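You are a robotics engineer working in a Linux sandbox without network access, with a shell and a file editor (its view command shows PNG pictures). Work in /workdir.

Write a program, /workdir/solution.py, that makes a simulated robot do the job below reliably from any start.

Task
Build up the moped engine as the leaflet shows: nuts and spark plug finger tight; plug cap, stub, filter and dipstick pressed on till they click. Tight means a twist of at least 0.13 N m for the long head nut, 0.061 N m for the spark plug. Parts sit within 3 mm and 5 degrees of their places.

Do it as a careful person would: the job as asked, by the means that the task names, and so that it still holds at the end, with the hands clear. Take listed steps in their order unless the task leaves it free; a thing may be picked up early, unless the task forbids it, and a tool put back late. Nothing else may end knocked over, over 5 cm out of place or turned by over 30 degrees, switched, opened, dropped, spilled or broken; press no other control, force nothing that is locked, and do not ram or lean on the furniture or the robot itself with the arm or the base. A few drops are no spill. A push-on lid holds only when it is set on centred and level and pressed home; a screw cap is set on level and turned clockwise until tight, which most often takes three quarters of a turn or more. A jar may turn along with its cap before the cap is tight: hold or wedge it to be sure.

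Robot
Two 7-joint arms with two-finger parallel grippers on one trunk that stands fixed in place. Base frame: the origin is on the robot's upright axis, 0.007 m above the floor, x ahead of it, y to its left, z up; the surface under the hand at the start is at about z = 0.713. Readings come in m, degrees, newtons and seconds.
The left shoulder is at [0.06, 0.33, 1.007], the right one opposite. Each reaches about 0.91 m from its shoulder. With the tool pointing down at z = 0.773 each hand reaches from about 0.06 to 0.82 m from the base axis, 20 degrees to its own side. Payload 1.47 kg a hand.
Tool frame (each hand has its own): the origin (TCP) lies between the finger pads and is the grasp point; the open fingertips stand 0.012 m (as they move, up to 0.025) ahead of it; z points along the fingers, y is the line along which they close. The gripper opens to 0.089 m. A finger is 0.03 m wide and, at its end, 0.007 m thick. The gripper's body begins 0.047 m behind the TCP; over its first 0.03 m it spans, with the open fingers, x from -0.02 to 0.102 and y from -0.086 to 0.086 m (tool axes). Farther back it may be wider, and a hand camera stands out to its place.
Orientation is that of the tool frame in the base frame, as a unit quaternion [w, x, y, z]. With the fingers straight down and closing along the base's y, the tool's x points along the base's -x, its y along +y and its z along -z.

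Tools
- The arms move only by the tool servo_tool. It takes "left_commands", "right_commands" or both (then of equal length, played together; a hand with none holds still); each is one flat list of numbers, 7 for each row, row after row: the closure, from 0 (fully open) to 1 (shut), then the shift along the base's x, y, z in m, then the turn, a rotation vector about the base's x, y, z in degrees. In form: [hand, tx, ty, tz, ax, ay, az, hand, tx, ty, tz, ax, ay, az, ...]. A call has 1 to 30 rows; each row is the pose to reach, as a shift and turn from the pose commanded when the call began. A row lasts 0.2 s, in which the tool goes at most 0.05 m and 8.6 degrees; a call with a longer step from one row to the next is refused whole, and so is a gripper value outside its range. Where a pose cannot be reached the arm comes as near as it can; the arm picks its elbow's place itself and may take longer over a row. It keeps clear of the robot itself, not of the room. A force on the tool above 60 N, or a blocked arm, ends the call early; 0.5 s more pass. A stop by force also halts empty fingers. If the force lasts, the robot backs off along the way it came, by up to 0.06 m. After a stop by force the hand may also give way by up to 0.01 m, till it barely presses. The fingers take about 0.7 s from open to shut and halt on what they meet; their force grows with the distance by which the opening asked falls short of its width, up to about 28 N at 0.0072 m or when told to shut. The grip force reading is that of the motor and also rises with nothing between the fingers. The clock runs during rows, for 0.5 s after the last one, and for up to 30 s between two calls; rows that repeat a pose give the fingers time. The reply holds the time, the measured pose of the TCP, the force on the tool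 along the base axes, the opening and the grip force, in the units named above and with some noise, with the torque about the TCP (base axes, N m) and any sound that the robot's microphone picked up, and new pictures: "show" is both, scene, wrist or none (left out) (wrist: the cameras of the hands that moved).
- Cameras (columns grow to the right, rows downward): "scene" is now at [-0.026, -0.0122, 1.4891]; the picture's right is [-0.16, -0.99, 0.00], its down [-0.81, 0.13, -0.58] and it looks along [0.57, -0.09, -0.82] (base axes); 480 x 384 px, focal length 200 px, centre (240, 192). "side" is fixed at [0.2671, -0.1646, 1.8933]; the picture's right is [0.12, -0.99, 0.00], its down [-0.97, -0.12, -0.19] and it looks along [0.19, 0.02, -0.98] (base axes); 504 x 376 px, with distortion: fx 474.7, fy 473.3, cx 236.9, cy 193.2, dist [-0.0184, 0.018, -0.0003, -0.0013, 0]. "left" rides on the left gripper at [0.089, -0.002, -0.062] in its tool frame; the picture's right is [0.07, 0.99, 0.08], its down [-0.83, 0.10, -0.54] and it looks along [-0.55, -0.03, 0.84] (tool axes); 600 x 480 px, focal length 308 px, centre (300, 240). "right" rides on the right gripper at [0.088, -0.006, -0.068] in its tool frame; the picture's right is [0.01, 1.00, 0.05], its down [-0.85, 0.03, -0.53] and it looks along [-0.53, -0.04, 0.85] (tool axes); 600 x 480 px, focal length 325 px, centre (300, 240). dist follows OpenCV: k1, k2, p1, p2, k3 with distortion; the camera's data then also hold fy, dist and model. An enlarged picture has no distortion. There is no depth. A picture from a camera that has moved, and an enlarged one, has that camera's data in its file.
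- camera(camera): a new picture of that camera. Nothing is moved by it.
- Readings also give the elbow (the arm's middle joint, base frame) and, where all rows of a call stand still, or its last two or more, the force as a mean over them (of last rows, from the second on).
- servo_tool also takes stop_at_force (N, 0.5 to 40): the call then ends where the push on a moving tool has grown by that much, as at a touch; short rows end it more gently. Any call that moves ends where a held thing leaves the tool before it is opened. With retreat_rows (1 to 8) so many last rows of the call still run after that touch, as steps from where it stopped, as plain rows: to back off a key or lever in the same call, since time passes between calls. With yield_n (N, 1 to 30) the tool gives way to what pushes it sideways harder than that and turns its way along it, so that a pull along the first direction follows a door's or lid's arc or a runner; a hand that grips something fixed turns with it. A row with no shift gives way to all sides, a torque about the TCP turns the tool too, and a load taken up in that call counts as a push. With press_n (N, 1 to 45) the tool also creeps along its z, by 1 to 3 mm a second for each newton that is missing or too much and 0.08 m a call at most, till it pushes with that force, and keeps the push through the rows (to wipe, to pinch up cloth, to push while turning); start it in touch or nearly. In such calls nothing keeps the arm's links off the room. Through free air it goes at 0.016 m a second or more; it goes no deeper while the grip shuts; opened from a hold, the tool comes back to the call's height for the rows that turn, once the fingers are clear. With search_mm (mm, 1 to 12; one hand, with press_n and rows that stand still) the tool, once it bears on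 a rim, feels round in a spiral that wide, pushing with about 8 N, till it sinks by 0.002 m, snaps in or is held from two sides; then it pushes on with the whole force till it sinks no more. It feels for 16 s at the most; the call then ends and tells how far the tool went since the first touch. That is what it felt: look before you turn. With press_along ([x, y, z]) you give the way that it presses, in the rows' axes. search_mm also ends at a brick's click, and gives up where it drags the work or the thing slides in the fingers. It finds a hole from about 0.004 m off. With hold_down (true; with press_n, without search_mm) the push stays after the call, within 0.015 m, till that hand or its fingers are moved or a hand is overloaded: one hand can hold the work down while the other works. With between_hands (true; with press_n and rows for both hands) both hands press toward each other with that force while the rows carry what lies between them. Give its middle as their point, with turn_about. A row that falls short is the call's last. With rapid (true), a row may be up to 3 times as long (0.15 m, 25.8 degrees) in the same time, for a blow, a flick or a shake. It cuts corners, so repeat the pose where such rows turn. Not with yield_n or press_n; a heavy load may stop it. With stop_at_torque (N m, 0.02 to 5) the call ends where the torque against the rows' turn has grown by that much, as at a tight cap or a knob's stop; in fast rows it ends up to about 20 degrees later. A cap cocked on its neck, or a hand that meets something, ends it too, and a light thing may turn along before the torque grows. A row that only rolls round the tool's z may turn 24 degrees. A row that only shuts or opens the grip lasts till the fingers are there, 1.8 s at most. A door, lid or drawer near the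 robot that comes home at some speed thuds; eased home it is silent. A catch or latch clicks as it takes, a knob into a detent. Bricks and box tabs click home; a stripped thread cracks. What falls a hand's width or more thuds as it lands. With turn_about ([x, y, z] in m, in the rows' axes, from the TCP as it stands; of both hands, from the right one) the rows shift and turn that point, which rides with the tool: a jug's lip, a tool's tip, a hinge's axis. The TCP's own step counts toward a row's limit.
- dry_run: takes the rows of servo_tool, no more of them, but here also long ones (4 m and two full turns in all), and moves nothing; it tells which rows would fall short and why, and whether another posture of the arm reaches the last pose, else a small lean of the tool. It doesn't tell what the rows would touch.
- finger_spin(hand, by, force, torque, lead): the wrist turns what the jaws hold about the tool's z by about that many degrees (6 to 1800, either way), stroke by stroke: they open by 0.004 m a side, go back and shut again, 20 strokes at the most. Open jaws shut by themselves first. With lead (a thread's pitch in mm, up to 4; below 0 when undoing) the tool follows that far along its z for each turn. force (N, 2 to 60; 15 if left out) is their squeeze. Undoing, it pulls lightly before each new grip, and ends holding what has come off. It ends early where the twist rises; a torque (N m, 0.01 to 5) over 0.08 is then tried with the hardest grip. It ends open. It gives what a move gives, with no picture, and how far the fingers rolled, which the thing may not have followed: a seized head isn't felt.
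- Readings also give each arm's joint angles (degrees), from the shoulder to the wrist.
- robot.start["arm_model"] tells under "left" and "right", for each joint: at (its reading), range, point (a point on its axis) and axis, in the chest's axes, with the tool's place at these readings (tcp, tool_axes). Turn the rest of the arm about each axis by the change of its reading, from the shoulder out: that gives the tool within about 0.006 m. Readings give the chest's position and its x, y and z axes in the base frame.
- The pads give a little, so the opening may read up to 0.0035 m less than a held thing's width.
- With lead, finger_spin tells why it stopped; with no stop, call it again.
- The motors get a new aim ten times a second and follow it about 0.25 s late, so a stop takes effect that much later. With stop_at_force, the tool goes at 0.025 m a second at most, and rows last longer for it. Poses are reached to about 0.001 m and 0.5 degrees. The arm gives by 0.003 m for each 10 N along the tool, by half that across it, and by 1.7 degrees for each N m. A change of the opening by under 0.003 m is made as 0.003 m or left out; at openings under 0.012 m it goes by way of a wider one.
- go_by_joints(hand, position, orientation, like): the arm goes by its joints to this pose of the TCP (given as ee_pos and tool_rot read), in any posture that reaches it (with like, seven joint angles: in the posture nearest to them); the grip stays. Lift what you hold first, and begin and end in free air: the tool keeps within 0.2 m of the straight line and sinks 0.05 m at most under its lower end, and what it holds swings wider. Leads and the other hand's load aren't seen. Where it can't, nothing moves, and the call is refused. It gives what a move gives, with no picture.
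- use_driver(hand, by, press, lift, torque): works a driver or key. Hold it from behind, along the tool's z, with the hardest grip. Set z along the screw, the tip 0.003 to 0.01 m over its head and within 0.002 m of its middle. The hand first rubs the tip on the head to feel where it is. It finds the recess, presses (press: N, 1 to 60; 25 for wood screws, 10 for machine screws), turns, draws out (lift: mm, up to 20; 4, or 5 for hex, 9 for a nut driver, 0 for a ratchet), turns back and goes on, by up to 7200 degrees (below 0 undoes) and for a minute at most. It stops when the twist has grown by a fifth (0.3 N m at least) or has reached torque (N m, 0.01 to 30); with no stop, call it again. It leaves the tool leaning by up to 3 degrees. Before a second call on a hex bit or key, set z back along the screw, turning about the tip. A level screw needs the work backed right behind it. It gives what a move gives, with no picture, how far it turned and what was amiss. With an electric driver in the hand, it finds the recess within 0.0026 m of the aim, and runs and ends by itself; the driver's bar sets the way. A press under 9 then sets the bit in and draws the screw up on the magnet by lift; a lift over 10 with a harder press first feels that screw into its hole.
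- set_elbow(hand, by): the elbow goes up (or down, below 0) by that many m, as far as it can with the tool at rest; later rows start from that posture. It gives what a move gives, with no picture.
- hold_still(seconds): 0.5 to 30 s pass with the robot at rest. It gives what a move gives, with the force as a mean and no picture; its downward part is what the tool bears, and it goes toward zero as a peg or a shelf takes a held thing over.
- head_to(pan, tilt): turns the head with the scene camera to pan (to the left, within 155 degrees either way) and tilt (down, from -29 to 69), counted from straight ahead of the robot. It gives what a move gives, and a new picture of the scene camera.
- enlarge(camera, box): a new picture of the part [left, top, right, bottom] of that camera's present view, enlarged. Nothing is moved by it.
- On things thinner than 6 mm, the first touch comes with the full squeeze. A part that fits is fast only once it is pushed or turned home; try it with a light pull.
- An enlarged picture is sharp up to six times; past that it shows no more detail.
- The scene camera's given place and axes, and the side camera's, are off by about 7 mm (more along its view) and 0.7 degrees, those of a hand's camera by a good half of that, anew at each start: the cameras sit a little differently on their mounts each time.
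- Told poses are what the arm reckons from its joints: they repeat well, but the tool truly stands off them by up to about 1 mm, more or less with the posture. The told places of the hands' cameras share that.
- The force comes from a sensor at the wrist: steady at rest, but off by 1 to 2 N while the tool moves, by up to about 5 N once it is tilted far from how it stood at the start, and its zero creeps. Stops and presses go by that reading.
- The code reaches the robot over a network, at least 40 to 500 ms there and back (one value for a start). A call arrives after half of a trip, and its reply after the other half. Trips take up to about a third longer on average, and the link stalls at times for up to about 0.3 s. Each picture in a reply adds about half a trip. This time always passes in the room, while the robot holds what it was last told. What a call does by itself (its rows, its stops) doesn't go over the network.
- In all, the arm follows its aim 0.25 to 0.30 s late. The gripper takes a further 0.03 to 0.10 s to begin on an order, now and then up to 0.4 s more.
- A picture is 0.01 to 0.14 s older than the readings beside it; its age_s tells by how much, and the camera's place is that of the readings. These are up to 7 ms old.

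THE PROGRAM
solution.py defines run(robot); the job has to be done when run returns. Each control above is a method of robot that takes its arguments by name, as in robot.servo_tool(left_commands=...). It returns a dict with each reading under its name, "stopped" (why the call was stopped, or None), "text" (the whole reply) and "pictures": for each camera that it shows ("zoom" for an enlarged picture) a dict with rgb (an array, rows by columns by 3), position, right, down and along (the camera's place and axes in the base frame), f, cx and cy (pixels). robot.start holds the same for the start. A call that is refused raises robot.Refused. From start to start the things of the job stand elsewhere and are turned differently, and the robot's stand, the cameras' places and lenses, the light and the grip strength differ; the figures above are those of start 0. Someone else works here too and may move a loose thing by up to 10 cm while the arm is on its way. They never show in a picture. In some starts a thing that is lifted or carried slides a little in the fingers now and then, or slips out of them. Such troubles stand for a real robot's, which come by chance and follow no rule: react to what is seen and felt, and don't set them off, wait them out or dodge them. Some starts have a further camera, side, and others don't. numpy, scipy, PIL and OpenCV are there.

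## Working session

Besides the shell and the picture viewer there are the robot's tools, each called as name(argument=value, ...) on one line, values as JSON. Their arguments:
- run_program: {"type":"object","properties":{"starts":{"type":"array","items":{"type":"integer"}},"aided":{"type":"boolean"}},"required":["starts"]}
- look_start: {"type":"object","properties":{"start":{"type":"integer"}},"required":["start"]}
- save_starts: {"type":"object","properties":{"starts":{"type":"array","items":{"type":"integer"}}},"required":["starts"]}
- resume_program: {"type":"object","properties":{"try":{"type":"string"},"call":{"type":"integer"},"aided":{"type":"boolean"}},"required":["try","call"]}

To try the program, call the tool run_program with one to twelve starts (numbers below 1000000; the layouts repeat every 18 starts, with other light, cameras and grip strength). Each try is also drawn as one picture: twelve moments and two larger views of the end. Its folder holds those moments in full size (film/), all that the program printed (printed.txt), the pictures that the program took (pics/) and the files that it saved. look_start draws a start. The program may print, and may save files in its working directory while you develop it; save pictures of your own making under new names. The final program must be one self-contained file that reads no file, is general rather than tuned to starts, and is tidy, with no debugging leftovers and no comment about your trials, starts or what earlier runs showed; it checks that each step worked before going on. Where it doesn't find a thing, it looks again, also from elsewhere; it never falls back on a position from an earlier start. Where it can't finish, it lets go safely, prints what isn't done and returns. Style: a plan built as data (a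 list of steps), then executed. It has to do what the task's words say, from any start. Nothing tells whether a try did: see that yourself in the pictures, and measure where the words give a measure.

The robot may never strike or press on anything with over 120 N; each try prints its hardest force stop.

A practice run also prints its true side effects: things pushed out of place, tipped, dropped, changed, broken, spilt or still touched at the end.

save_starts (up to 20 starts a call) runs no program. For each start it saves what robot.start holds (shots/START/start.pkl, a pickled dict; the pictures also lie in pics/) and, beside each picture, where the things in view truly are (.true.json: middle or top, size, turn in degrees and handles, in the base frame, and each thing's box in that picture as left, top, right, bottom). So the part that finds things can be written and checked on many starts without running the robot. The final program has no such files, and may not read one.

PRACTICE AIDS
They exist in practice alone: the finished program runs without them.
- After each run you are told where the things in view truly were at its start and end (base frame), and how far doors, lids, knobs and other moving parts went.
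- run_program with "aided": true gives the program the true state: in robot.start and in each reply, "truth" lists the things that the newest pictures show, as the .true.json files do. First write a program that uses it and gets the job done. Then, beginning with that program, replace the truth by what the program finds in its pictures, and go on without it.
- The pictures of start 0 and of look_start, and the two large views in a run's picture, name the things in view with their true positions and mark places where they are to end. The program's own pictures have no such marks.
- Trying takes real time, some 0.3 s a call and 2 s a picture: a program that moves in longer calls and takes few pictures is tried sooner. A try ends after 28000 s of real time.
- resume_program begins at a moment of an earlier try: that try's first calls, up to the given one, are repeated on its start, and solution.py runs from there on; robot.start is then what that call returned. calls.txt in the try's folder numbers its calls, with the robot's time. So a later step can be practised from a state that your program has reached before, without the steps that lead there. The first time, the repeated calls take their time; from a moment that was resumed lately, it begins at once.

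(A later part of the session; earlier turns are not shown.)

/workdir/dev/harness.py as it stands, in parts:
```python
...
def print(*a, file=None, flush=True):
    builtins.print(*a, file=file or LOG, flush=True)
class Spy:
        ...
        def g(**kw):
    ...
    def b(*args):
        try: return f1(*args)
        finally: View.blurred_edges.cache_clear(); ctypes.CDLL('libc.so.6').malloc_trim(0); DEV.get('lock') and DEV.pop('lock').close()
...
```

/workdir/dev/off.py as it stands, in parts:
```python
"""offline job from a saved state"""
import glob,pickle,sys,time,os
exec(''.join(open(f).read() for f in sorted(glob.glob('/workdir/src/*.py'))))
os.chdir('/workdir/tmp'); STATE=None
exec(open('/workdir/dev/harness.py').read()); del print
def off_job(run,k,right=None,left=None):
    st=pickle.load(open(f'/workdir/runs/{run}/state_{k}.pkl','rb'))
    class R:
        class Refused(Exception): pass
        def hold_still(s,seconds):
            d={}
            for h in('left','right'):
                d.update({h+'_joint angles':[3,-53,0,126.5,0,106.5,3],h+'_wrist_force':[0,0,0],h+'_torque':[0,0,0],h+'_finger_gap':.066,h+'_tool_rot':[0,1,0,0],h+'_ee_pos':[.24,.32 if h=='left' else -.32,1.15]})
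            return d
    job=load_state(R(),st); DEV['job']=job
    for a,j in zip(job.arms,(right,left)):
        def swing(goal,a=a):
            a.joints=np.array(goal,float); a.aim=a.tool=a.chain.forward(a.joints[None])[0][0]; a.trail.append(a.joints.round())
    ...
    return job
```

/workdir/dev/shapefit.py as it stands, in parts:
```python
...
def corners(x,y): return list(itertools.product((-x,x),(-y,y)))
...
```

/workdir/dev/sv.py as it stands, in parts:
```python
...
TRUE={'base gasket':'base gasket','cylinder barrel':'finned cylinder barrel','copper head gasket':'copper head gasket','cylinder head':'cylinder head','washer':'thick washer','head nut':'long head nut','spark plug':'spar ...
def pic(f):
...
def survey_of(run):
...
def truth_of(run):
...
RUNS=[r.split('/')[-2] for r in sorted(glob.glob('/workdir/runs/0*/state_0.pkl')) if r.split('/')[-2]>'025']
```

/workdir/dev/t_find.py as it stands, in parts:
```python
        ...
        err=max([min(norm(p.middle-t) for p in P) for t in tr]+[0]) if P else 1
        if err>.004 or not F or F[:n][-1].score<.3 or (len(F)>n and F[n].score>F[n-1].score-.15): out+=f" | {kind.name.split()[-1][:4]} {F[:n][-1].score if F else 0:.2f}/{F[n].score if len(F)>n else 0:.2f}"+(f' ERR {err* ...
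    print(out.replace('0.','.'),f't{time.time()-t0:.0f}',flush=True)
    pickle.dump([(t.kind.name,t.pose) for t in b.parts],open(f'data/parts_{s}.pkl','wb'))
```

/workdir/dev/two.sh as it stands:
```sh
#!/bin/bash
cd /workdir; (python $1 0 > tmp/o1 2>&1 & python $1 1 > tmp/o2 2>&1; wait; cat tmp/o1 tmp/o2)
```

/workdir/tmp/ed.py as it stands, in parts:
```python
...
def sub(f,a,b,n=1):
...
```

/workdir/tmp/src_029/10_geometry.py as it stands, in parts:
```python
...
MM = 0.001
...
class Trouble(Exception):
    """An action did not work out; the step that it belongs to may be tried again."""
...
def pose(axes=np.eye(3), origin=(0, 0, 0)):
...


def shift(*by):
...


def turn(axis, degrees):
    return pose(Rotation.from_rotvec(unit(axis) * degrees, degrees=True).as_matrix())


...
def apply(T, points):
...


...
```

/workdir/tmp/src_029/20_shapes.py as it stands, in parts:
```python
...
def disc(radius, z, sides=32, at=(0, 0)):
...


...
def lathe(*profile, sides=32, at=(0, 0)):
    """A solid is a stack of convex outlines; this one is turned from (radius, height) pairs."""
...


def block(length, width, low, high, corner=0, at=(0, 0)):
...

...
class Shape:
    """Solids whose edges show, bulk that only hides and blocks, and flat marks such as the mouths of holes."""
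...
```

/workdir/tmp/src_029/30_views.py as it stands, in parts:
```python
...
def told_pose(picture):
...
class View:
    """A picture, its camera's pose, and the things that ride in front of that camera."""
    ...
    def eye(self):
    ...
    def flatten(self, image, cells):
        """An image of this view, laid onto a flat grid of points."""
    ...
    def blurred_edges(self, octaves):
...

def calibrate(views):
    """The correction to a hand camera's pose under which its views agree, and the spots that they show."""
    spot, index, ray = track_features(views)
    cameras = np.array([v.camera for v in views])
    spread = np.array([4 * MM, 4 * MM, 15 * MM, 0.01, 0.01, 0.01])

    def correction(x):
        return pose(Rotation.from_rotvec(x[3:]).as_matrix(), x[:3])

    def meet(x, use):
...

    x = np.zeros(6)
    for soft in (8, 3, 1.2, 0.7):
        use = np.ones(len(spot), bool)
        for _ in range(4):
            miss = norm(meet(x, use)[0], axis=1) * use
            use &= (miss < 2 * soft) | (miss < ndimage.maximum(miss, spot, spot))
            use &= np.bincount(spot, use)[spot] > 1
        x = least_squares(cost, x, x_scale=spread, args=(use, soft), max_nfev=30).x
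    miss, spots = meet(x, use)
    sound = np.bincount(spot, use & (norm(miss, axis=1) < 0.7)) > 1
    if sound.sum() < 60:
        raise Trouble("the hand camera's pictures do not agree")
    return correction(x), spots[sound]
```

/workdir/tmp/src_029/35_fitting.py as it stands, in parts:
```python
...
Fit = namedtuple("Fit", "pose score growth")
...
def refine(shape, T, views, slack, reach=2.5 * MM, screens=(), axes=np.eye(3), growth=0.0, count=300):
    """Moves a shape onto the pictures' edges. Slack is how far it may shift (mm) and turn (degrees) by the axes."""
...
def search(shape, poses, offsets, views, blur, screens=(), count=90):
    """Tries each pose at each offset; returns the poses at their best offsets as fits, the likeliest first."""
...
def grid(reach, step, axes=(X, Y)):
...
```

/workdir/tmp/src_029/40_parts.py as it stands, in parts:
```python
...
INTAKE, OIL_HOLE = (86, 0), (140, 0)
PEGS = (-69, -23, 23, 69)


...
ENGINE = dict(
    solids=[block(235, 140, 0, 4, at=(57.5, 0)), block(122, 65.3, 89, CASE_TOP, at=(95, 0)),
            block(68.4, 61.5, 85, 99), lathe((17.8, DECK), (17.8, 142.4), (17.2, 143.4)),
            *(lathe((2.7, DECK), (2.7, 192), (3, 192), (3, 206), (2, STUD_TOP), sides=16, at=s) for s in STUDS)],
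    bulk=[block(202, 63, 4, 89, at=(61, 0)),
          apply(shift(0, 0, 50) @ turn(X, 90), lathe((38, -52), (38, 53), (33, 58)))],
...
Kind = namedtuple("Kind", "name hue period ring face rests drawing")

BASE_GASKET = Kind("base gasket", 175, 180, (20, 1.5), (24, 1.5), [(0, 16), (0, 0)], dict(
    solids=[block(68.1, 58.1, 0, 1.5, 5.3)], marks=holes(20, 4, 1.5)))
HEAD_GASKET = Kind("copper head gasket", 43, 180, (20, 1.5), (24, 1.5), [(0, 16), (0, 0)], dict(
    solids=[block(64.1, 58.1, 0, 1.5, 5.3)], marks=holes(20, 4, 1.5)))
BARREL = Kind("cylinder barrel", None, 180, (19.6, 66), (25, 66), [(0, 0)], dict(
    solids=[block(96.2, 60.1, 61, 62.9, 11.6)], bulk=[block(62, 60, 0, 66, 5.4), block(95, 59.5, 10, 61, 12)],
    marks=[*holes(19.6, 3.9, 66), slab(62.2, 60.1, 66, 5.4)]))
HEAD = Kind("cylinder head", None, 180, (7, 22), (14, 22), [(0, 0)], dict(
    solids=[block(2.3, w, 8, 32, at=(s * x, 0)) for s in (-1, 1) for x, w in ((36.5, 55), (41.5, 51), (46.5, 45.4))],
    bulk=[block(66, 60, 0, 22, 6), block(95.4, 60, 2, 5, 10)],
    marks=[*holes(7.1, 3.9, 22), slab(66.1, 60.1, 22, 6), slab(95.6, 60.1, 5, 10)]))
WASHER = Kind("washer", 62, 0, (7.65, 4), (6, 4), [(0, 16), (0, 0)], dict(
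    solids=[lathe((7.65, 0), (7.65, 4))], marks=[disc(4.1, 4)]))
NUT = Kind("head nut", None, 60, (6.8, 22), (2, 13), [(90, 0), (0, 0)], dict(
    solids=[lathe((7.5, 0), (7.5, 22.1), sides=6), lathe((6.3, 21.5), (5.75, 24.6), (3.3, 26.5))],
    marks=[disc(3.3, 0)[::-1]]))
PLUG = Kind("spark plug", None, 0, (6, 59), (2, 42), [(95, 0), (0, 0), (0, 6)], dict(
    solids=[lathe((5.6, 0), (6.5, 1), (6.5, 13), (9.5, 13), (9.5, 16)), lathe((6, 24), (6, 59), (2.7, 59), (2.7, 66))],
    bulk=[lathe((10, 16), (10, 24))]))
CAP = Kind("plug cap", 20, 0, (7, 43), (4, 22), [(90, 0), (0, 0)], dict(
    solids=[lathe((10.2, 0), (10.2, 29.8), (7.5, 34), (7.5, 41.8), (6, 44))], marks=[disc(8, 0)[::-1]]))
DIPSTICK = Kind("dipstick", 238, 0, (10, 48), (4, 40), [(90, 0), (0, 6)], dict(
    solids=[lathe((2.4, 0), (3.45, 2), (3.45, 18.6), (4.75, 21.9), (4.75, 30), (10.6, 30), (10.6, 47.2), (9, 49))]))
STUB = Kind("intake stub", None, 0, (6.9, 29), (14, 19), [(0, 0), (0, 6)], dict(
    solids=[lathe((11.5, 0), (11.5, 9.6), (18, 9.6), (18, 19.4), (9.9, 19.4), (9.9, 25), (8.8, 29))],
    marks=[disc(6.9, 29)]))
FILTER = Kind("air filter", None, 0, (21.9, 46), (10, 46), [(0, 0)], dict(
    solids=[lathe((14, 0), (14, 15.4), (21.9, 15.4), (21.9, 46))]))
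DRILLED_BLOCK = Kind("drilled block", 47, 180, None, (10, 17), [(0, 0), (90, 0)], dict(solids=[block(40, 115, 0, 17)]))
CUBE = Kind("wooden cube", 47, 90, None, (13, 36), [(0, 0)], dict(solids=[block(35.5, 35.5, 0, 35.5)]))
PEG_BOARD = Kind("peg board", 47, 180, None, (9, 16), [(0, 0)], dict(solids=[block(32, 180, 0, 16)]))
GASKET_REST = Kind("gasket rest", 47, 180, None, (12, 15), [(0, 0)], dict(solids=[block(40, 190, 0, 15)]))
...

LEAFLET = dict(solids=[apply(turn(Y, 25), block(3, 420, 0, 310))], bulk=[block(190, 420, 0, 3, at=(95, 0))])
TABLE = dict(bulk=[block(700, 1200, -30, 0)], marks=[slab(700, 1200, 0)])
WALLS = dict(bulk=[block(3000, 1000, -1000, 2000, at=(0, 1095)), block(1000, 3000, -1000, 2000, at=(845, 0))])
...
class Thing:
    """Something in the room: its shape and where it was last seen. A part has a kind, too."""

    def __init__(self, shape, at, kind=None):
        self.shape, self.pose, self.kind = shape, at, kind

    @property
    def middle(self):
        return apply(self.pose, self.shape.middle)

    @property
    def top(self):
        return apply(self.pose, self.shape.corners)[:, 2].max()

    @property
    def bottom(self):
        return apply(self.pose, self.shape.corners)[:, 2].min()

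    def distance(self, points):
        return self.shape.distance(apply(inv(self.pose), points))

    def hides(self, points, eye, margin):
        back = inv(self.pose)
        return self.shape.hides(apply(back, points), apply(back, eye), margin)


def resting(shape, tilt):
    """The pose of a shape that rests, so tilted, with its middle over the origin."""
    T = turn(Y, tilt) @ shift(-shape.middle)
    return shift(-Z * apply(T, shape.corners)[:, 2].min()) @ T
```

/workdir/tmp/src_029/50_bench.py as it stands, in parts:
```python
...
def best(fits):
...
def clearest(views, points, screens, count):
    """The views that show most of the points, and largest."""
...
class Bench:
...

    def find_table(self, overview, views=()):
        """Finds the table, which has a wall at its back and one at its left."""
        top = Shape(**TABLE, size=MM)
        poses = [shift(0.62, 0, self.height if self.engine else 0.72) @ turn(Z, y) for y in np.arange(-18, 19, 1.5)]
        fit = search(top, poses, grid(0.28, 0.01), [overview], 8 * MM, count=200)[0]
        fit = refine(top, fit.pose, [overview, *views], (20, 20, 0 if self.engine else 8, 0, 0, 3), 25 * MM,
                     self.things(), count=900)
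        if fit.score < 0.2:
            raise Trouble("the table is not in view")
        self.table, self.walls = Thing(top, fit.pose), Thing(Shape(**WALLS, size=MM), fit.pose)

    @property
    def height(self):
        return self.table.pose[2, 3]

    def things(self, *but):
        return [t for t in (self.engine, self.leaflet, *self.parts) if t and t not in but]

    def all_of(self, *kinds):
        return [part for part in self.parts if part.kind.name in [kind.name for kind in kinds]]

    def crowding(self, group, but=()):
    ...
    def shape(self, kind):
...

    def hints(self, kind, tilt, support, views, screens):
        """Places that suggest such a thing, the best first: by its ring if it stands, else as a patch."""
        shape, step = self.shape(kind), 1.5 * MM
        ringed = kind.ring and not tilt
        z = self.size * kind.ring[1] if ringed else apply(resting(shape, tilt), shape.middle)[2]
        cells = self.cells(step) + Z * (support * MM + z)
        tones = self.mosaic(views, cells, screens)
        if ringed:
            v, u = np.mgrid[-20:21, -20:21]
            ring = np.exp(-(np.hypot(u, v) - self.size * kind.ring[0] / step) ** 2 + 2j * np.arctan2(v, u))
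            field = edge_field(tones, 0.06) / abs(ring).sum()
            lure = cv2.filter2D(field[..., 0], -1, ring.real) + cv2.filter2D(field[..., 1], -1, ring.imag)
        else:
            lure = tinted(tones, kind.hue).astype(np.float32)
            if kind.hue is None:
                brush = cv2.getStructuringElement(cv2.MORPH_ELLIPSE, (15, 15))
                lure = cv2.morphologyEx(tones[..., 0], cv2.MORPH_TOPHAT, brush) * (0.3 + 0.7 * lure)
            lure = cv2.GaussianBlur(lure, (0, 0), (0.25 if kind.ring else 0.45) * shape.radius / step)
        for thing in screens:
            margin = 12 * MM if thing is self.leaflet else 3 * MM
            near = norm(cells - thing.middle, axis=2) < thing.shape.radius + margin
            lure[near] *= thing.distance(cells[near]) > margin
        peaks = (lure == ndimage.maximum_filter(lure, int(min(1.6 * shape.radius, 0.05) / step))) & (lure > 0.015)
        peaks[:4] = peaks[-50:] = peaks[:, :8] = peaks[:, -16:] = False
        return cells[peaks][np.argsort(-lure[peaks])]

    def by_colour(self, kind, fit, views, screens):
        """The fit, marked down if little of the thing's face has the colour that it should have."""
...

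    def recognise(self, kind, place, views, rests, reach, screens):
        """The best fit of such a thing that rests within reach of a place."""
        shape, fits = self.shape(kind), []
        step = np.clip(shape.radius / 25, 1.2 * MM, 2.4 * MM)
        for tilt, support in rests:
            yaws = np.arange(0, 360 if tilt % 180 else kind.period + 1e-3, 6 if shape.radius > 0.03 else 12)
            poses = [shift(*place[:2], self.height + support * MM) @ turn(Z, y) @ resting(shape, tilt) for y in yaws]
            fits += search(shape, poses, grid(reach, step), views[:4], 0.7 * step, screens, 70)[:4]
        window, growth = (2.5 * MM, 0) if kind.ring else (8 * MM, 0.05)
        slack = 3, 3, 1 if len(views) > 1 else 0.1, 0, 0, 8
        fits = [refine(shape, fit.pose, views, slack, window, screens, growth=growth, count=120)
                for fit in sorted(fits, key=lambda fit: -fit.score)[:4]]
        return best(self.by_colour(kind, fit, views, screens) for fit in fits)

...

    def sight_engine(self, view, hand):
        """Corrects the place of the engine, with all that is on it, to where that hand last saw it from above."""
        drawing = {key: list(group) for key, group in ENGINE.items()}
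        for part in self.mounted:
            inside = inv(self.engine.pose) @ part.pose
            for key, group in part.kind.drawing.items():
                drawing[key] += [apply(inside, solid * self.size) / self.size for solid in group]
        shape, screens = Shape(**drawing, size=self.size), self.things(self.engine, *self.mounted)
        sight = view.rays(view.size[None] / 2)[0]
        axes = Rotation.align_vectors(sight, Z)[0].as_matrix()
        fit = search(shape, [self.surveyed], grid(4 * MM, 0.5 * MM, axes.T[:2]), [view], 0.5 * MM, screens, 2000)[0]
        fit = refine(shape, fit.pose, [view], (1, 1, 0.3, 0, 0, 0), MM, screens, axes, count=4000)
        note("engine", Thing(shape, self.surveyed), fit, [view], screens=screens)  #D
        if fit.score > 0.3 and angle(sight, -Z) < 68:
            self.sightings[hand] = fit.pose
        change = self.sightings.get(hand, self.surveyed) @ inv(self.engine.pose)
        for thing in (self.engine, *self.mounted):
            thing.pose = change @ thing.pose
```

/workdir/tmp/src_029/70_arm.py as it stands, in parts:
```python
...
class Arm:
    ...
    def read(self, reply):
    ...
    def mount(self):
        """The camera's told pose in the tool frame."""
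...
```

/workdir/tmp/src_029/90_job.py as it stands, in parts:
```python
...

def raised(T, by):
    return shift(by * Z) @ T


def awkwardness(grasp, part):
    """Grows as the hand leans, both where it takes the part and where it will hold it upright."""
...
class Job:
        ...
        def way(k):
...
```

```bash
cd /workdir && cat > tmp/q3.py <<'E'
exec(open('/workdir/dev/sv.py').read())
print(RUNS)
run=RUNS[-1]
f=sorted(glob.glob(f'/workdir/runs/{run}/n*engine.pkl'))[0]
d=pickle.load(open(f,'rb'))
for t in d['truth']: print({k:v for k,v in t.items() if k not in('box','boxes')})
print(d['engine'],d['size'])
print(os.listdir(f'/workdir/runs/{run}')[:0],[x for x in os.listdir(f'/workdir/runs/{run}') if not x.startswith(('n0','state'))])
E
OMP_NUM_THREADS=1 python tmp/q3.py | cut -c1-330; cat tmp/q2.py; ls tmp | head -80
```

```text
['025_start21', '025_start24', '025_start25', '025_start29', '025_start31', '025_start34', '026_start38', '026_start44', '027_start36', '027_start37', '027_start39', '027_start40', '027_start41', '027_start45', '027_start46', '027_start48', '027_start49', '029_start54', '029_start55', '029_start57', '029_start58', '029_start59',
{'name': 'base gasket', 'centre': [0.558, -0.016, 0.959], 'size': [0.066, 0.056, 0.001], 'yaw': 95.0, 'tilt': 0, 'foot_top_z': [0.958, 0.96]}
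{'name': 'finned cylinder barrel', 'centre': [0.678, 0.012, 0.75], 'size': [0.093, 0.058, 0.064], 'yaw': -70.0, 'tilt': 0, 'foot_top_z': [0.718, 0.781]}
{'name': 'copper head gasket', 'centre': [0.361, 0.117, 0.734], 'size': [0.062, 0.056, 0.001], 'yaw': 79.0, 'tilt': 0, 'foot_top_z': [0.734, 0.735]}
{'name': 'cylinder head', 'centre': [0.563, 0.297, 0.733], 'size': [0.092, 0.058, 0.031], 'yaw': -51.0, 'tilt': 0, 'foot_top_z': [0.718, 0.749]}
{'name': 'thick washer', 'centre': [0.428, -0.157, 0.735], 'size': [0.015, 0.015, 0.004], 'yaw': -114.0, 'tilt': 0, 'foot_top_z': [0.733, 0.737]}
{'name': 'thick washer', 'centre': [0.43, -0.201, 0.735], 'size': [0.015, 0.015, 0.004], 'yaw': 87.0, 'tilt': 0, 'foot_top_z': [0.733, 0.737]}
{'name': 'thick washer', 'centre': [0.434, -0.245, 0.735], 'size': [0.015, 0.015, 0.004], 'yaw': 113.0, 'tilt': 0, 'foot_top_z': [0.733, 0.737]}
{'name': 'thick washer', 'centre': [0.435, -0.291, 0.735], 'size': [0.015, 0.015, 0.004], 'yaw': 89.0, 'tilt': 0, 'foot_top_z': [0.733, 0.737]}
{'name': 'long head nut', 'centre': [0.533, 0.157, 0.724], 'size': [0.013, 0.014, 0.026], 'yaw': 10.0, 'tilt': 90, 'foot_top_z': [0.718, 0.73]}
{'name': 'long head nut', 'centre': [0.372, 0.003, 0.724], 'size': [0.013, 0.014, 0.026], 'yaw': -59.0, 'tilt': 90, 'foot_top_z': [0.718, 0.73]}
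{'name': 'long head nut', 'centre': [0.58, -0.123, 0.724], 'size': [0.013, 0.014, 0.026], 'yaw': -127.0, 'tilt': 90, 'foot_top_z': [0.718, 0.73]}
{'name': 'long head nut', 'centre': [0.495, -0.163, 0.724], 'size': [0.013, 0.014, 0.026], 'yaw': 138.0, 'tilt': 90, 'foot_top_z': [0.718, 0.73]}
{'name': 'spark plug', 'centre': [0.704, -0.1, 0.726], 'size': [0.021, 0.018, 0.064], 'yaw': -67.0, 'tilt': 95, 'foot_top_z': [0.714, 0.738]}
{'name': 'spark plug cap', 'centre': [0.428, -0.027, 0.728], 'size': [0.02, 0.02, 0.042], 'yaw': 131.0, 'tilt': 90, 'foot_top_z': [0.718, 0.737]}
{'name': 'intake stub', 'centre': [0.615, -0.414, 0.732], 'size': [0.035, 0.035, 0.028], 'yaw': -46.0, 'tilt': 0, 'foot_top_z': [0.718, 0.746]}
{'name': 'air filter', 'centre': [0.526, -0.45, 0.74], 'size': [0.042, 0.042, 0.044], 'yaw': -2.0, 'tilt': 0, 'foot_top_z': [0.718, 0.762]}
[[ 0.0922  0.9957  0.      0.5507]
 [-0.9957  0.0922  0.      0.0582]
 [ 0.      0.      1.      0.7181]
 [ 0.      0.      0.      1.    ]] 0.0009630834898133105
[] ['spy.txt', 'log.txt', 'film', 'calls.txt', 'solution.py', 'printed.txt', 'pics', 'film.png']
exec(open('/workdir/dev/sv.py').read())
for run in RUNS[::2]:
    job,V=survey_of(run); b=job.bench; out=run[-2:]
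    for name,P,n in (('front',np.c_[np.full(60,-.35),np.linspace(-.55,.55,60),np.zeros(60)],X),('right',np.c_[np.linspace(-.33,.2,30),np.full(30,-.6),np.zeros(30)],Y)):
        P3=apply(b.table.pose,P); n=b.table.pose[:3,:3]@n; E=[]
        for v in V:
            ok=v.sees(P3,b.things()); 
            if ok.sum()<3: continue
            u=v.project(P3[ok]); t=unit(v.project(P3[ok]+MM*np.cross(n,Z))-u); nn=t[:,::-1]*(1,-1); r=np.sum((v.project(P3[ok]+MM*n)-u)*nn,1)
            m,c=nearest_edges(v,u,nn,8); E+=list(zip(np.flatnonzero(ok)[c>.8],(m/r)[c>.8]))
        E=np.array(E).reshape(-1,2); out+=f' {name} '+str([round(float(np.median(E[E[:,0]//(len(P)/3)==k,1])),1) if (E[:,0]//(len(P)/3)==k).any() else None for k in range(3)])
    print(out,apply(b.table.pose,[-.35,0,0]).round(2),round(heading(b.table.pose[:,0])))
a.png
b.png
e1.py
ed.py
eng4.pkl
geo4.pkl
log.txt
m18.png
m19.png
m20.png
m21.png
m22.png
m23.png
m24.png
m25.png
m26.png
m27.png
m28.png
m29.png
m30.png
m31.png
m32.png
m33.png
m34.png
m35.png
map18.png
map19.png
map20.png
map21.png
map22.png
map23.png
map24.png
map25.png
map26.png
map27.png
map28.png
map29.png
map30.png
map31.png
map32.png
map33.png
map34.png
map35.png
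o1
o2
q.py
q2.py
q3.py
r.py
side0.png
side1.png
src_021
src_025
src_029
sv20.pkl
sv27.pkl
```

```bash
cd /workdir && cat > tmp/q3.py <<'E'
exec(open('/workdir/dev/sv.py').read())
import inspect as _i
src=open('/workdir/src/30_views.py').read(); src=src[src.index('def calibrate'):]
src=src.replace("x = least_squares(cost, x, x_scale=spread, args=(use, soft), max_nfev=30).x","sol = least_squares(cost, x, x_scale=spread, args=(use, soft), max_nfev=30); x=sol.x")
src=src.replace("return correction(x), spots[sound]","""g=np.array([np.median((meet(x+d,use)[1]-spots)[sound,2]) for d in 1e-5*np.eye(6)])/1e-5; C=inv(sol.jac.T@sol.jac)
    return correction, x, C@g/(g@C@g), np.sqrt(g@C@g), spots[sound]""")
exec(src)
for run in RUNS[int(sys.argv[1])::2]:
    job,V=survey_of(run); b=job.bench; tr=None
    for f in sorted(glob.glob(f'/workdir/runs/{run}/n*.pkl'))[:6]:
        tr=(tr or [])+(pickle.load(open(f,'rb'))['truth'] or [])
    if not tr: continue
    z=np.mean([t['foot_top_z'][0] for t in tr if t['name'] in('long head nut','cylinder head','air filter','finned cylinder barrel','spark plug cap')]); out=f'{run[-2:]} joint {1000*(b.height-z):.1f}'
    for arm in job.arms:
        own=[v for v in V if norm(v.screens[0].pose@arm.mount@arm.fix-v.camera)<1e-6]
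        told=[v.camera@inv(arm.fix) for v in own]
        def use(fix):
            for v,T in zip(own,told): v.camera=T@fix
            near=clearest(own,apply(b.engine.pose,b.engine.shape.corners[::9]),(),8); T=b.engine.pose; s=b.size
            for r in(4*MM,2.5*MM):
                f=refine(Shape(**ENGINE,size=s),T,near,(5,5,4,0,0,3),r,growth=.03,count=600); T=f.pose; s*=f.growth
            return np.r_[(T-b.engine.pose)[:2,3],T[2,3]-z]*1000,s/b.size,f.score
        use(np.eye(4)); cor,x,d,sd,spots=calibrate(own); e,s,sc=use(cor(x))
        lv=spots[abs(spots[:,2]-b.height)<.005,2]
        e2,s2,sc2=use(cor(x-d*e[2]*MM))
        out+=f' | n{len(spots)} sd{sd*1000:.1f} lv{1000*(np.median(lv)-z):.1f} {e.round(1)} {100*s-100:.1f}% {sc:.2f} > {e2.round(1)} {100*s2-100:.1f}% {sc2:.2f}'
    print(out.replace('0.','.').replace('  ',' '),flush=True); View.blurred_edges.cache_clear()
print(d)
E
OMP_NUM_THREADS=1 dev/two.sh tmp/q3.py
```

```text
21 joint .6 | n1092 sd.6 lv.7 [-.2 .1 1.8] -.1% .71 > [-.1 -.5 .8] -.2% .71 | n573 sd.3 lv-.9 [ .1 -. -.1] .2% .70 > [ . -. -.] .2% .70
25 joint -.3 | n802 sd.4 lv.4 [ .1 . -.4] .0% .71 > [ .  .1 -.1] .0% .71 | n663 sd.3 lv-.0 [-.1 .1 .1] -.2% .69 > [-.1 .1 . ] -.2% .69
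31 joint -2.3 | n1018 sd.5 lv-1.0 [ .5 -.4 -2.5] -.2% .70 > [ .3 -.2 -.5] -.1% .71 | n690 sd.4 lv-.3 [-.2 -.1 -1.7] -.1% .72 > [-.3 -.2 -. ] -.2% .71
38 joint .3 | n1214 sd.4 lv2.9 [-.3 -.7 1.4] -.2% .75 > [-.1 -1.1 .6] -.3% .75 | n768 sd.3 lv1.2 [.1 .1 .2] .0% .72 > [.1 .1 . ] -.0% .72
36 joint -.6 | n1001 sd.4 lv-.3 [ .3 -. -.5] .0% .77 > [ .3 . -.2] .0% .77 | n1029 sd.3 lv.5 [-1.1 .7 -.2] -.2% .77 > [-1.2 .7 -. ] -.2% .77
39 joint .2 | n1099 sd.4 lv.4 [ .5 -.6 .4] -.1% .76 > [ .5 -.7 .1] -.1% .76 | n486 sd.4 lv1.1 [-.1 .  .9] -.2% .75 > [.1 . . ] -.2% .75
41 joint .1 | n1589 sd.3 lv.0 [-.1 .2 -.1] .1% .78 > [-.1 .2 -. ] .1% .78 | n696 sd.3 lv-.1 [ . -.  .5] -.1% .76 > [ .1 -.  .1] -.2% .76
46 joint .7 | n1156 sd.5 lv1.7 [ .7 -.1 1.1] .0% .77 > [ .9 -.1 . ] .1% .77 | n853 sd.4 lv.3 [-.7 -.1 -1.1] .2% .78 > [-.7 -.1 -. ] .2% .77
49 joint .8 | n1268 sd.3 lv-1.1 [-.1 1.1 -.4] .4% .79 > [-.1 1.2 -.1] .4% .78 | n702 sd.4 lv.3 [ . -.3 .3] .2% .77 > [ . -.2 .2] .1% .77
55 joint .4 | n506 sd.4 lv.6 [-.1 -.1 .7] .1% .72 > [ .1 -.3 .4] -.0% .72 | n444 sd.6 lv-.3 [ . -.1 .1] -.1% .71 > [ . -.1 . ] -.1% .71
58 joint -.1 | n897 sd.4 lv1.6 [-.9 -.5 -.1] .2% .72 > [-.9 -.5 . ] .2% .72 | n696 sd.5 lv-.0 [ .2 -.1 -.6] .2% .75 > [ .2 -.1 -. ] .2% .75
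63 joint .5 | n919 sd.4 lv.1 [ .1 . -.1] .0% .75 > [ . . -.] .0% .75 | n540 sd.5 lv.6 [-.1 .2 1. ] -.1% .75 > [-.  .2 -. ] -.1% .75
66 joint -.4 | n907 sd.4 lv-.5 [-.7 -.1 -.6] .1% .73 > [-.8 . -.3] .1% .73 | n903 sd.3 lv-.8 [ .2 -.1 -.7] .2% .79 > [ .2 -.1 -.1] .2% .79
[ 0.1642  0.1803 -1.0442 -0.0038 -0.2305 -0.364 ]
24 joint -1.2 | n1376 sd.3 lv-1.5 [ .3 -.1 -1.1] -.0% .80 > [ .2 .2 -.5] .0% .80 | n878 sd.3 lv-.5 [-.2 -.1 -.9] -.0% .77 > [-.2 -.1 -.2] -.0% .77
29 joint -.6 | n1055 sd.3 lv-.4 [-.2 . -.4] .0% .79 > [-.2 .2 -.2] .1% .78 | n749 sd.4 lv-.7 [ .1 -.1 -.9] .1% .75 > [ . -.2 -.1] .1% .75
34 joint -2.1 | n1103 sd.4 lv-1.3 [-.2 -.3 -1.9] -.1% .76 > [-.4 -.2 -.8] -.0% .76 | n767 sd.4 lv-1.1 [ .5 .7 -.8] .0% .71 > [ .4 .7 -. ] -.0% .71
44 joint 1.1 | n821 sd.4 lv1.5 [-.3 .2 .7] .1% .70 > [-.3 .1 .2] .1% .69 | n819 sd.3 lv1.3 [-.  .1 1.2] -.0% .75 > [ .1 .1 -.1] -.0% .75
37 joint .6 | n1000 sd.3 lv.2 [-.2 .6 -.5] .1% .73 > [-.3 .7 -.4] .1% .73 | n598 sd.5 lv.7 [ .1 -.  .8] .1% .70 > [.1 .1 .3] .1% .70
40 joint -.4 | n1205 sd.4 lv.4 [ .  .6 -. ] -.1% .76 > [ .  .6 -. ] -.1% .76 | n847 sd.4 lv-.1 [-. -.1 -.5] .0% .75 > [-.1 -.1 . ] .0% .75
45 joint -.5 | n894 sd.4 lv.5 [-.1 -.1 -.7] -.1% .76 > [-.2 -. -. ] -.1% .75 | n522 sd.5 lv.7 [.1 .2 .3] .1% .78 > [.1 .2 . ] .1% .78
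48 joint -.8 | n1209 sd.3 lv-.2 [-.5 -.7 .2] -.0% .80 > [-.5 -.8 .1] -.0% .80 | n463 sd.4 lv-.9 [ .2 . -1. ] .1% .75 > [ .1 -. -.1] .1% .74
54 joint -.2 | n963 sd.3 lv1.1 [-.1 -.2 .3] -.1% .76 > [-.1 -.2 . ] -.2% .76 | n780 sd.3 lv.6 [. .6 1.1] -.3% .76 > [.1 .7 .3] -.4% .76
57 joint .3 | n1131 sd.4 lv.3 [.3 .9 .9] .4% .78 > [.4 .6 .3] .3% .78 | n733 sd.3 lv.0 [-. -. .] .0% .75 > [-. -. .] .0% .75
59 joint .3 | n1259 sd.4 lv.9 [-.1 -.2 .8] .0% .77 > [-.1 -.4 .2] -.0% .76 | n759 sd.3 lv.5 [.1 . .3] -.0% .79 > [.1 . .1] -.0% .79
64 joint 1.6 | n1144 sd.4 lv1.3 [ 1.  1.4 -1.4] .3% .75 > [.8 1.4 .4] .2% .74 | n384 sd.5 lv3.3 [-.2 -.1 2.7] .2% .70 > [ .2 . -.5] .3% .71
67 joint .1 | n746 sd.5 lv.6 [-.2 .8 -1. ] .3% .73 > [-.3 .9 -.3] .3% .72 | n561 sd.4 lv.1 [ . -.1 .2] -.0% .77 > [ .1 -.1 . ] -.0% .77
[-0.0347  0.221  -1.0118 -0.1429  0.1809 -0.2705]
```

```bash
cd /workdir && cat > tmp/e1.py <<'E'
exec(open('/workdir/tmp/ed.py').read())
f='40_parts.py'
sub(f,"PEGS = (-69, -23, 23, 69)\n","""PEGS, PEG_TOP = [(0, -69), (0, -23), (0, 23), (0, 69)], 16
SLOTS, RIB_TOP = [(0, -53.5), (0, 53.5)], 15.6
""")
sub(f,"[(0, 16), (0, 0)], dict(\n    solids=[block(6","[(0, RIB_TOP), (0, 0), (0, 7)], dict(\n    solids=[block(6",2)
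sub(f,"(6, 4), [(0, 16), (0, 0)]","(6, 4), [(0, 0), (0, 5), (0, PEG_TOP), (90, 0)]")
sub(f,"(2, 13), [(90, 0), (0, 0)]","(2, 13), [(90, 0), (0, 0), (90, 5)]")
sub(f,"(14, 19), [(0, 0), (0, 6)]","(14, 19), [(0, 0), (0, 6), (56, 0), (134, 0), (90, 0), (180, 0)]")
sub(f,"(10, 46), [(0, 0)]","(10, 46), [(0, 0), (90, 0), (180, 0)]")
s=open('/workdir/src/'+f).read()
a=s.index('PEG_BOARD = Kind'); b=s.index('LEAFLET = ')
s=s[:a]+'''PEG_BOARD = Kind("peg board", 47, 180, None, (10, 5), [(0, 0)], dict(
    solids=[block(32, 180, 0, 5)], bulk=[lathe((5, 5), (5, PEG_TOP), sides=12, at=peg) for peg in PEGS],
    marks=[disc(7.65, PEG_TOP + 4, at=peg) for peg in PEGS]))
GASKET_REST = Kind("gasket rest", 47, 180, None, (12, 6), [(0, 0)], dict(
    solids=[block(40, 193, 0, 6), *(block(32, 8, 6, RIB_TOP, at=(0, y)) for y in (-80, -27, 27, 80))]))

# What is on the bench, and how many of each; the plainer to see, the earlier it is looked for.
KIT = [(BARREL, 1), (BASE_GASKET, 1), (HEAD_GASKET, 1), (GASKET_REST, 1), (HEAD, 1), (FILTER, 1), (PEG_BOARD, 1),
       (WASHER, 4), (DRILLED_BLOCK, 1), (CUBE, 1), (CAP, 1), (DIPSTICK, 1), (PLUG, 1), (STUB, 1), (NUT, 4)]

'''+s[b:]
open('/workdir/src/'+f,'w').write(s)

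f='50_bench.py'
s=open('/workdir/src/'+f).read()
a=s.index('    def find_table'); b=s.index('    @property\n    def height')
s=s[:a]+'''    def find_table(self, overview, views=()):
        """Finds the table, which has a wall at its back and one at its left: roughly, or finely with hand views."""
        top = Shape(**TABLE, size=MM)
        poses = [shift(0.62, 0, self.height if views else 0.72) @ turn(Z, yaw) for yaw in np.arange(-18, 19, 1.5)]
        fit = search(top, poses, grid(0.28, 0.01), [overview], 8 * MM, count=200)[0]
        fit = refine(top, fit.pose, [overview], (20, 20, 0 if views else 8, 0, 0, 3), 25 * MM, self.things(), count=900)
        if views:
            poses = [fit.pose @ turn(Z, by) for by in np.arange(-3, 3.1, 0.3)]
            fit = search(top, poses, grid(0.04, 0.003), views, 2.5 * MM, self.things(), 300)[0]
            fit = refine(top, fit.pose, views, (5, 5, 0, 0, 0, 1), 5 * MM, self.things(), count=900)
        self.table_score = fit.score  #D
        if fit.score < 0.2:
            raise Trouble("the table is not in view")
        self.table, self.walls = Thing(top, fit.pose), Thing(Shape(**WALLS, size=MM), fit.pose)

'''+s[b:]
a=s.index('    def recognise'); b=s.index('    def sight_engine')
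s=s[:a]+'''    def recognise(self, kind, place, views, rests, reach, screens, slack):
        """The best fit of such a thing within reach of a place, resting in one of these ways and turned any way."""
        shape, fits = self.shape(kind), []
        step = np.clip(shape.radius / 25, 1.2 * MM, 2.4 * MM)
        for rest in rests:
            yaws = np.arange(0, 360 if abs(rest[2, 2]) < 0.999 else kind.period + 1e-3, min(0.3 / shape.radius, 12))
            poses = [shift(*place[:2], self.height) @ turn(Z, yaw) @ rest for yaw in yaws]
            fits += search(shape, poses, grid(reach, step), views[:4], 0.7 * step, screens, 70)[:4]
        fits = [refine(shape, fit.pose, views, slack, 2 * step, screens, count=120)
                for fit in sorted(fits, key=lambda fit: -fit.score)[:3 + len(rests)]]
        return best(self.by_colour(kind, fit, views, screens) for fit in fits)

    def find(self, kind, views, count, known):
        """Fits of things of that kind, apart from the known things, the likeliest first."""
        shape, fits = self.shape(kind), []
        for tilt, support in kind.rests:
            if sum(fit.score > 0.4 for fit in fits) >= count:
                break
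            rest = resting(shape, turn(Y, tilt), support * MM)
            reach = 4 * MM if kind.ring and not tilt else min(shape.radius / 2, 25 * MM)
            for place in self.hints(kind, rest, views, [t for t in known if not (support and t.is_rack)])[:2 * count + 6]:
                near = clearest(views, place + grid(shape.radius, shape.radius), known, 6)
                if near:
                    fit = self.recognise(kind, place, near, [rest], reach, known, (3, 3, 1, 0, 0, 8))
                    fit.pose[2, 3] = self.height + rest[2, 3]
                    if not any(map(Thing(shape, fit.pose, kind).lies_in, known)):
                        fits.append(fit)
        apart = []
        for fit in sorted(fits, key=lambda fit: -fit.score):
            if all(shape.distance(apply(inv(other.pose) @ fit.pose, [shape.middle]))[0] > 4 * MM for other in apart):
                apart.append(fit)
        return apart

    def find_kit(self, views):
        """Finds the things on the table. Washers are looked for on the pegs first."""
        self.parts = []
        for kind, count in KIT:
            if kind is WASHER:
                poses = [board.pose @ shift(np.multiply((*peg, PEG_TOP), self.size))
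                         for board in self.all_of(PEG_BOARD) for peg in PEGS]
            else:
                poses = [fit.pose for fit in self.find(kind, views, count, self.things())[:count] if fit.score > 0.24]
            self.parts += [Thing(self.shape(kind), T, kind) for T in poses]

    def confirm(self, part):
        """Takes in a part that was seen from close by, and forgets the loose things that were thought to be there."""
        others = [other for other in self.parts if other is not part]
        self.parts = [part] + [other for other in others if other in self.mounted or not part.lies_in(other)]

'''+s[b:]
open('/workdir/src/'+f,'w').write(s)
sub(f,'''    def hints(self, kind, tilt, support, views, screens):''','''    def hints(self, kind, rest, views, screens):''')
sub(f,'''        ringed = kind.ring and not tilt
        z = self.size * kind.ring[1] if ringed else apply(resting(shape, tilt), shape.middle)[2]
        cells = self.cells(step) + Z * (support * MM + z)
''','''        ringed = kind.ring and rest[2, 2] > 0.999
        cells = self.cells(step) + Z * apply(rest, self.size * kind.ring[1] * Z if ringed else shape.middle)
''')
sub(f,'''            lure = cv2.GaussianBlur(lure,''','''            lure = cv2.GaussianBlur(np.pad(lure[4:-4, 4:-4], 4),''')
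sub(f,'''    def all_of(self, *kinds):
        return [part for part in self.parts if part.kind.name in [kind.name for kind in kinds]]
''','''    @property
    def fixtures(self):
        """The things that nobody moves and that cannot have been mistaken."""
        return [self.engine, self.leaflet, *self.mounted]

    def all_of(self, kind):
        return [part for part in self.parts if part.kind is kind]
''')
f='40_parts.py'
sub(f,'''def resting(shape, tilt):
    """The pose of a shape that rests, so tilted, with its middle over the origin."""
    T = turn(Y, tilt) @ shift(-shape.middle)
    return shift(-Z * apply(T, shape.corners)[:, 2].min()) @ T
''','''def resting(shape, turned, level=0):
    """The pose of a shape that rests, so turned, at that level with its middle over the origin."""
    T = pose(turned[:3, :3]) @ shift(-shape.middle)
    return raised(T, level - Thing(shape, T).bottom)
''')
sub(f,'''    def distance(self, points):
        return self.shape.distance(apply(inv(self.pose), points))
''','''    @property
    def is_rack(self):
        return self.kind and not self.kind.ring

    def distance(self, points):
        return self.shape.distance(apply(inv(self.pose), points))

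    def lies_in(self, other):
        """Whether its upper end is within the other thing, so that they cannot both be there."""
        return other.distance(apply(self.pose, [0.85 * self.shape.corners[:, 2].max() * Z]))[0] < 2 * MM
''')
sub('90_job.py','''def raised(T, by):
    return shift(by * Z) @ T


''','')
sub('10_geometry.py','''def turn(axis, degrees):''','''def raised(T, by):
    return shift(by * Z) @ T


def turn(axis, degrees):''')
E
python tmp/e1.py && cat > dev/t_kit.py <<'E'
exec(open('/workdir/dev/sv.py').read())
def overview_of(run):
    F=sorted(glob.glob(f'/workdir/runs/{run}/pics/*scene.json'),key=lambda f:int(os.path.basename(f).split('_')[0])); p=pic([f for f in F if '/000_' not in f][1]); return View(p,told_pose(p))
for run in (RUNS[int(sys.argv[1])::2] if len(sys.argv[1])==1 else sys.argv[1:]):
    job,V=survey_of(run); b=job.bench; b.parts=[]; t0=time.time(); out=run[-2:]; FF={}; f0=b.find; b.find_table(overview_of(run),V)
    def find(kind,*a): FF[kind.name]=f0(kind,*a); return FF[kind.name]
    b.find=find; b.find_kit(V); truth=truth_of(run)
    for kind,n in KIT:
        F=FF.get(kind.name,[Fit(0,1,1)]); P=b.all_of(kind); tr=[t['centre'] for t in truth if t['name']==TRUE[kind.name]]
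        err=max([min(norm((p.middle-t)[:2]) for p in P) for t in tr]+[0]) if P else 1
        if err>.007 or not F or F[:n][-1].score<.3 or kind in(PEG_BOARD,GASKET_REST): out+=f" | {kind.name.split()[-1][:4]} {F[:n][-1].score if F else 0:.2f}/{F[n].score if len(F)>n else 0:.2f}"+(f' ERR {err*1000:.0f}' if err>.007 else '')
    print(out.replace('0.','.'),f't{time.time()-t0:.0f}',flush=True); View.blurred_edges.cache_clear()
E
python - <<'E'
s=open('/workdir/tmp/q2.py').read()
s=s.replace("for run in RUNS[::2]:",open('/workdir/dev/t_kit.py').read().split('\n',1)[1].split('for run')[0]+"for run in RUNS[int(sys.argv[1])::2]:").replace("out=run[-2:]","b.find_table(overview_of(run),V); out=run[-2:]+f' {b.table_score:.2f}'; View.blurred_edges.cache_clear()")
open('/workdir/tmp/q2.py','w').write(s)
E
OMP_NUM_THREADS=1 dev/two.sh tmp/q2.py
```

```text
21 0.70 front [0.2, 0.6, -0.3] right [0.0, 0.2, 0.0] [0.23 0.17 0.71] 2
25 0.67 front [-0.5, -0.1, 0.1] right [0.1, 0.1, 0.3] [ 0.34 -0.08  0.73] 1
31 0.73 front [-0.1, 0.2, 0.1] right [0.0, -0.1, -0.2] [ 0.32 -0.01  0.72] 5
38 0.71 front [-0.6, 0.0, 0.2] right [-0.6, 0.2, 0.6] [0.24 0.09 0.72] -6
36 0.71 front [0.8, 0.7, 0.0] right [0.9, 0.5, 0.1] [ 0.3  -0.1   0.71] -2
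39 0.68 front [0.9, 0.2, -0.5] right [-0.1, 0.1, -0.3] [0.23 0.17 0.71] 2
41 0.80 front [0.2, 0.3, 0.1] right [0.0, 0.1, -0.1] [0.25 0.1  0.72] 4
46 0.76 front [-0.1, -0.0, 0.2] right [1.3, 0.8, 1.0] [ 0.39 -0.04  0.72] 5
49 0.74 front [-0.3, -0.0, 0.2] right [1.0, -0.6, 0.3] [ 0.32 -0.01  0.72] 6
55 0.63 front [-0.0, -0.1, -0.2] right [0.8, 1.2, 0.5] [ 0.19 -0.02  0.72] 1
58 0.72 front [-0.2, -0.2, 0.0] right [-0.1, 0.2, 0.2] [0.36 0.03 0.72] 6
63 0.71 front [0.1, 0.2, -0.1] right [0.1, 0.1, 0.1] [ 0.39 -0.01  0.73] -6
66 0.66 front [0.2, 0.2, 0.1] right [0.7, 0.7, 0.4] [0.25 0.05 0.72] -6
24 0.75 front [0.2, 0.1, 0.3] right [0.4, 0.5, -0.1] [0.26 0.08 0.71] -2
29 0.68 front [0.1, -0.3, 0.2] right [0.2, 0.3, 0.1] [ 0.27 -0.    0.72] 6
34 0.73 front [-0.1, 0.0, 0.2] right [-0.1, 1.0, -0.2] [ 0.29 -0.07  0.73] 5
44 0.71 front [0.2, 0.0, 0.2] right [0.1, 0.2, 0.5] [0.3  0.07 0.72] 2
37 0.64 front [-0.0, -0.1, -0.9] right [0.1, 0.4, 0.1] [ 0.19 -0.02  0.72] 1
40 0.71 front [-0.2, -0.0, 0.1] right [0.6, 0.1, 0.1] [0.36 0.03 0.72] 6
45 0.73 front [-0.1, -0.0, 0.2] right [-1.4, 0.3, 0.2] [ 0.39 -0.01  0.72] -6
48 0.71 front [0.1, 0.1, 0.1] right [0.1, 0.4, 0.8] [0.25 0.05 0.72] -6
54 0.72 front [0.2, -0.2, 0.0] right [0.9, 0.9, 1.9] [ 0.3  -0.1   0.71] -2
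57 0.70 front [0.4, 0.3, -0.2] right [0.5, 0.4, -0.2] [0.23 0.17 0.71] 2
59 0.82 front [0.1, 0.2, -0.0] right [-0.1, 0.1, 0.2] [0.25 0.11 0.72] 4
64 0.61 front [1.8, 1.0, 0.2] right [-1.5, -2.4, -0.1] [ 0.39 -0.03  0.72] 5
67 0.67 front [-0.0, -0.1, -0.1] right [-0.2, 0.1, 0.3] [ 0.32 -0.01  0.72] 5
```

```bash
cd /workdir && OMP_NUM_THREADS=1 timeout 570 dev/two.sh dev/t_kit.py; cat tmp/o1 tmp/o2 | wc -l
```

```text
21
```

```bash
cd /workdir && cat tmp/o1 tmp/o2; pgrep -f t_kit
```

```text
21 | rest .59/.24 | boar .23/.06 ERR 1000 | wash 1.00/.00 ERR 1000 t46
25 | rest .59/.32 | boar .72/.17 t45
31 | rest .51/.27 | boar .22/.10 ERR 1000 | wash 1.00/.00 ERR 1000 t62
38 | rest .37/.26 | boar .27/.16 | wash 1.00/.00 ERR 119 t50
36 | rest .52/.45 | boar .86/.24 t45
39 | rest .64/.26 | boar .25/.07 | wash 1.00/.00 ERR 151 t49
41 | rest .59/.34 | boar .77/.22 t47
46 | rest .56/.32 | boar .72/.24 t48
49 | rest .43/.25 | boar .20/.11 ERR 1000 | wash 1.00/.00 ERR 1000 t54
55 | rest .48/.21 | boar .19/.13 ERR 1000 | wash 1.00/.00 ERR 1000 t57
58 | rest .41/.37 | boar .79/.21 t55
24 | rest .57/.31 | boar .81/.23 t46
29 | rest .47/.36 | boar .82/.22 t43
34 | rest .43/.36 | boar .75/.25 | nut .52/.48 ERR 71 t48
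44 | rest .62/.26 | boar .08/.01 ERR 1000 | wash 1.00/.00 ERR 1000 t43
37 | rest .23/.18 ERR 1000 | boar .24/.20 | wash 1.00/.00 ERR 417 t69
40 | rest .44/.35 | boar .80/.22 t52
45 | rest .35/.10 | boar .26/.02 | wash 1.00/.00 ERR 589 | bloc .18/.17 ERR 1000 | nut .38/.38 ERR 144 t70
48 | rest .41/.35 | boar .77/.24 t57
54 | rest .41/.30 | boar .24/.22 | wash 1.00/.00 ERR 120 t78
57 | rest .66/.26 | boar .27/.06 | wash 1.00/.00 ERR 109 t50
```

```bash
cd /workdir && cat > tmp/q4.py <<'E'
exec(open('/workdir/dev/sv.py').read())
ims=[]
for run in ['025_start21','026_start44','029_start55','029_start54','027_start45','025_start31']:
    job,V=survey_of(run); b=job.bench; truth=truth_of(run); b.parts=[p for p in b.parts if p.kind in (BARREL,BASE_GASKET,HEAD_GASKET,HEAD,FILTER)]
    t=[t for t in truth if t['name']=='washer peg board'][0]; c=np.array(t['centre']); W=np.array([w['centre'] for w in truth if w['name']=='thick washer'])
    sh=b.shape(PEG_BOARD); rest=resting(sh,np.eye(4)); H=b.hints(PEG_BOARD,rest,V,b.things())
    near=clearest(V,c+grid(sh.radius,sh.radius),b.things(),6)
    f=b.recognise(PEG_BOARD,c,near,[rest],.025,b.things(),(3,3,1,0,0,8))
    print(run,t['size'],t['yaw'],round(b.size*1e3,2),((W.mean(0)-c)*1e3).round(),[(k,((h-c)[:2]*1e3).round()) for k,h in enumerate(H) if norm((h-c)[:2])<.12],round(f.score,2),((f.pose[:3,3]-c)*1e3).round())
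    cells=c+np.mgrid[.15:-.15:-.001,.15:-.15:-.001,:1][...,0].transpose(1,2,0); cells[...,2]=b.height+.005
    ims.append(near[0].flatten(near[0].rgb,cells))
cv2.imwrite('/workdir/tmp/a.png',np.vstack([np.hstack(ims[:3]),np.hstack(ims[3:])])[...,::-1])
E
OMP_NUM_THREADS=1 python tmp/q4.py
```

```text
Traceback (most recent call last):
  File "/workdir/tmp/q4.py", line 5, in <module>
    t=[t for t in truth if t['name']=='washer peg board'][0]; c=np.array(t['centre']); W=np.array([w['centre'] for w in truth if w['name']=='thick washer'])
      ~~~~~~~~~~~~~~~~~~~~~~~~~~~~~~~~~~~~~~~~~~~~~~~~~~~^^^
IndexError: list index out of range
```

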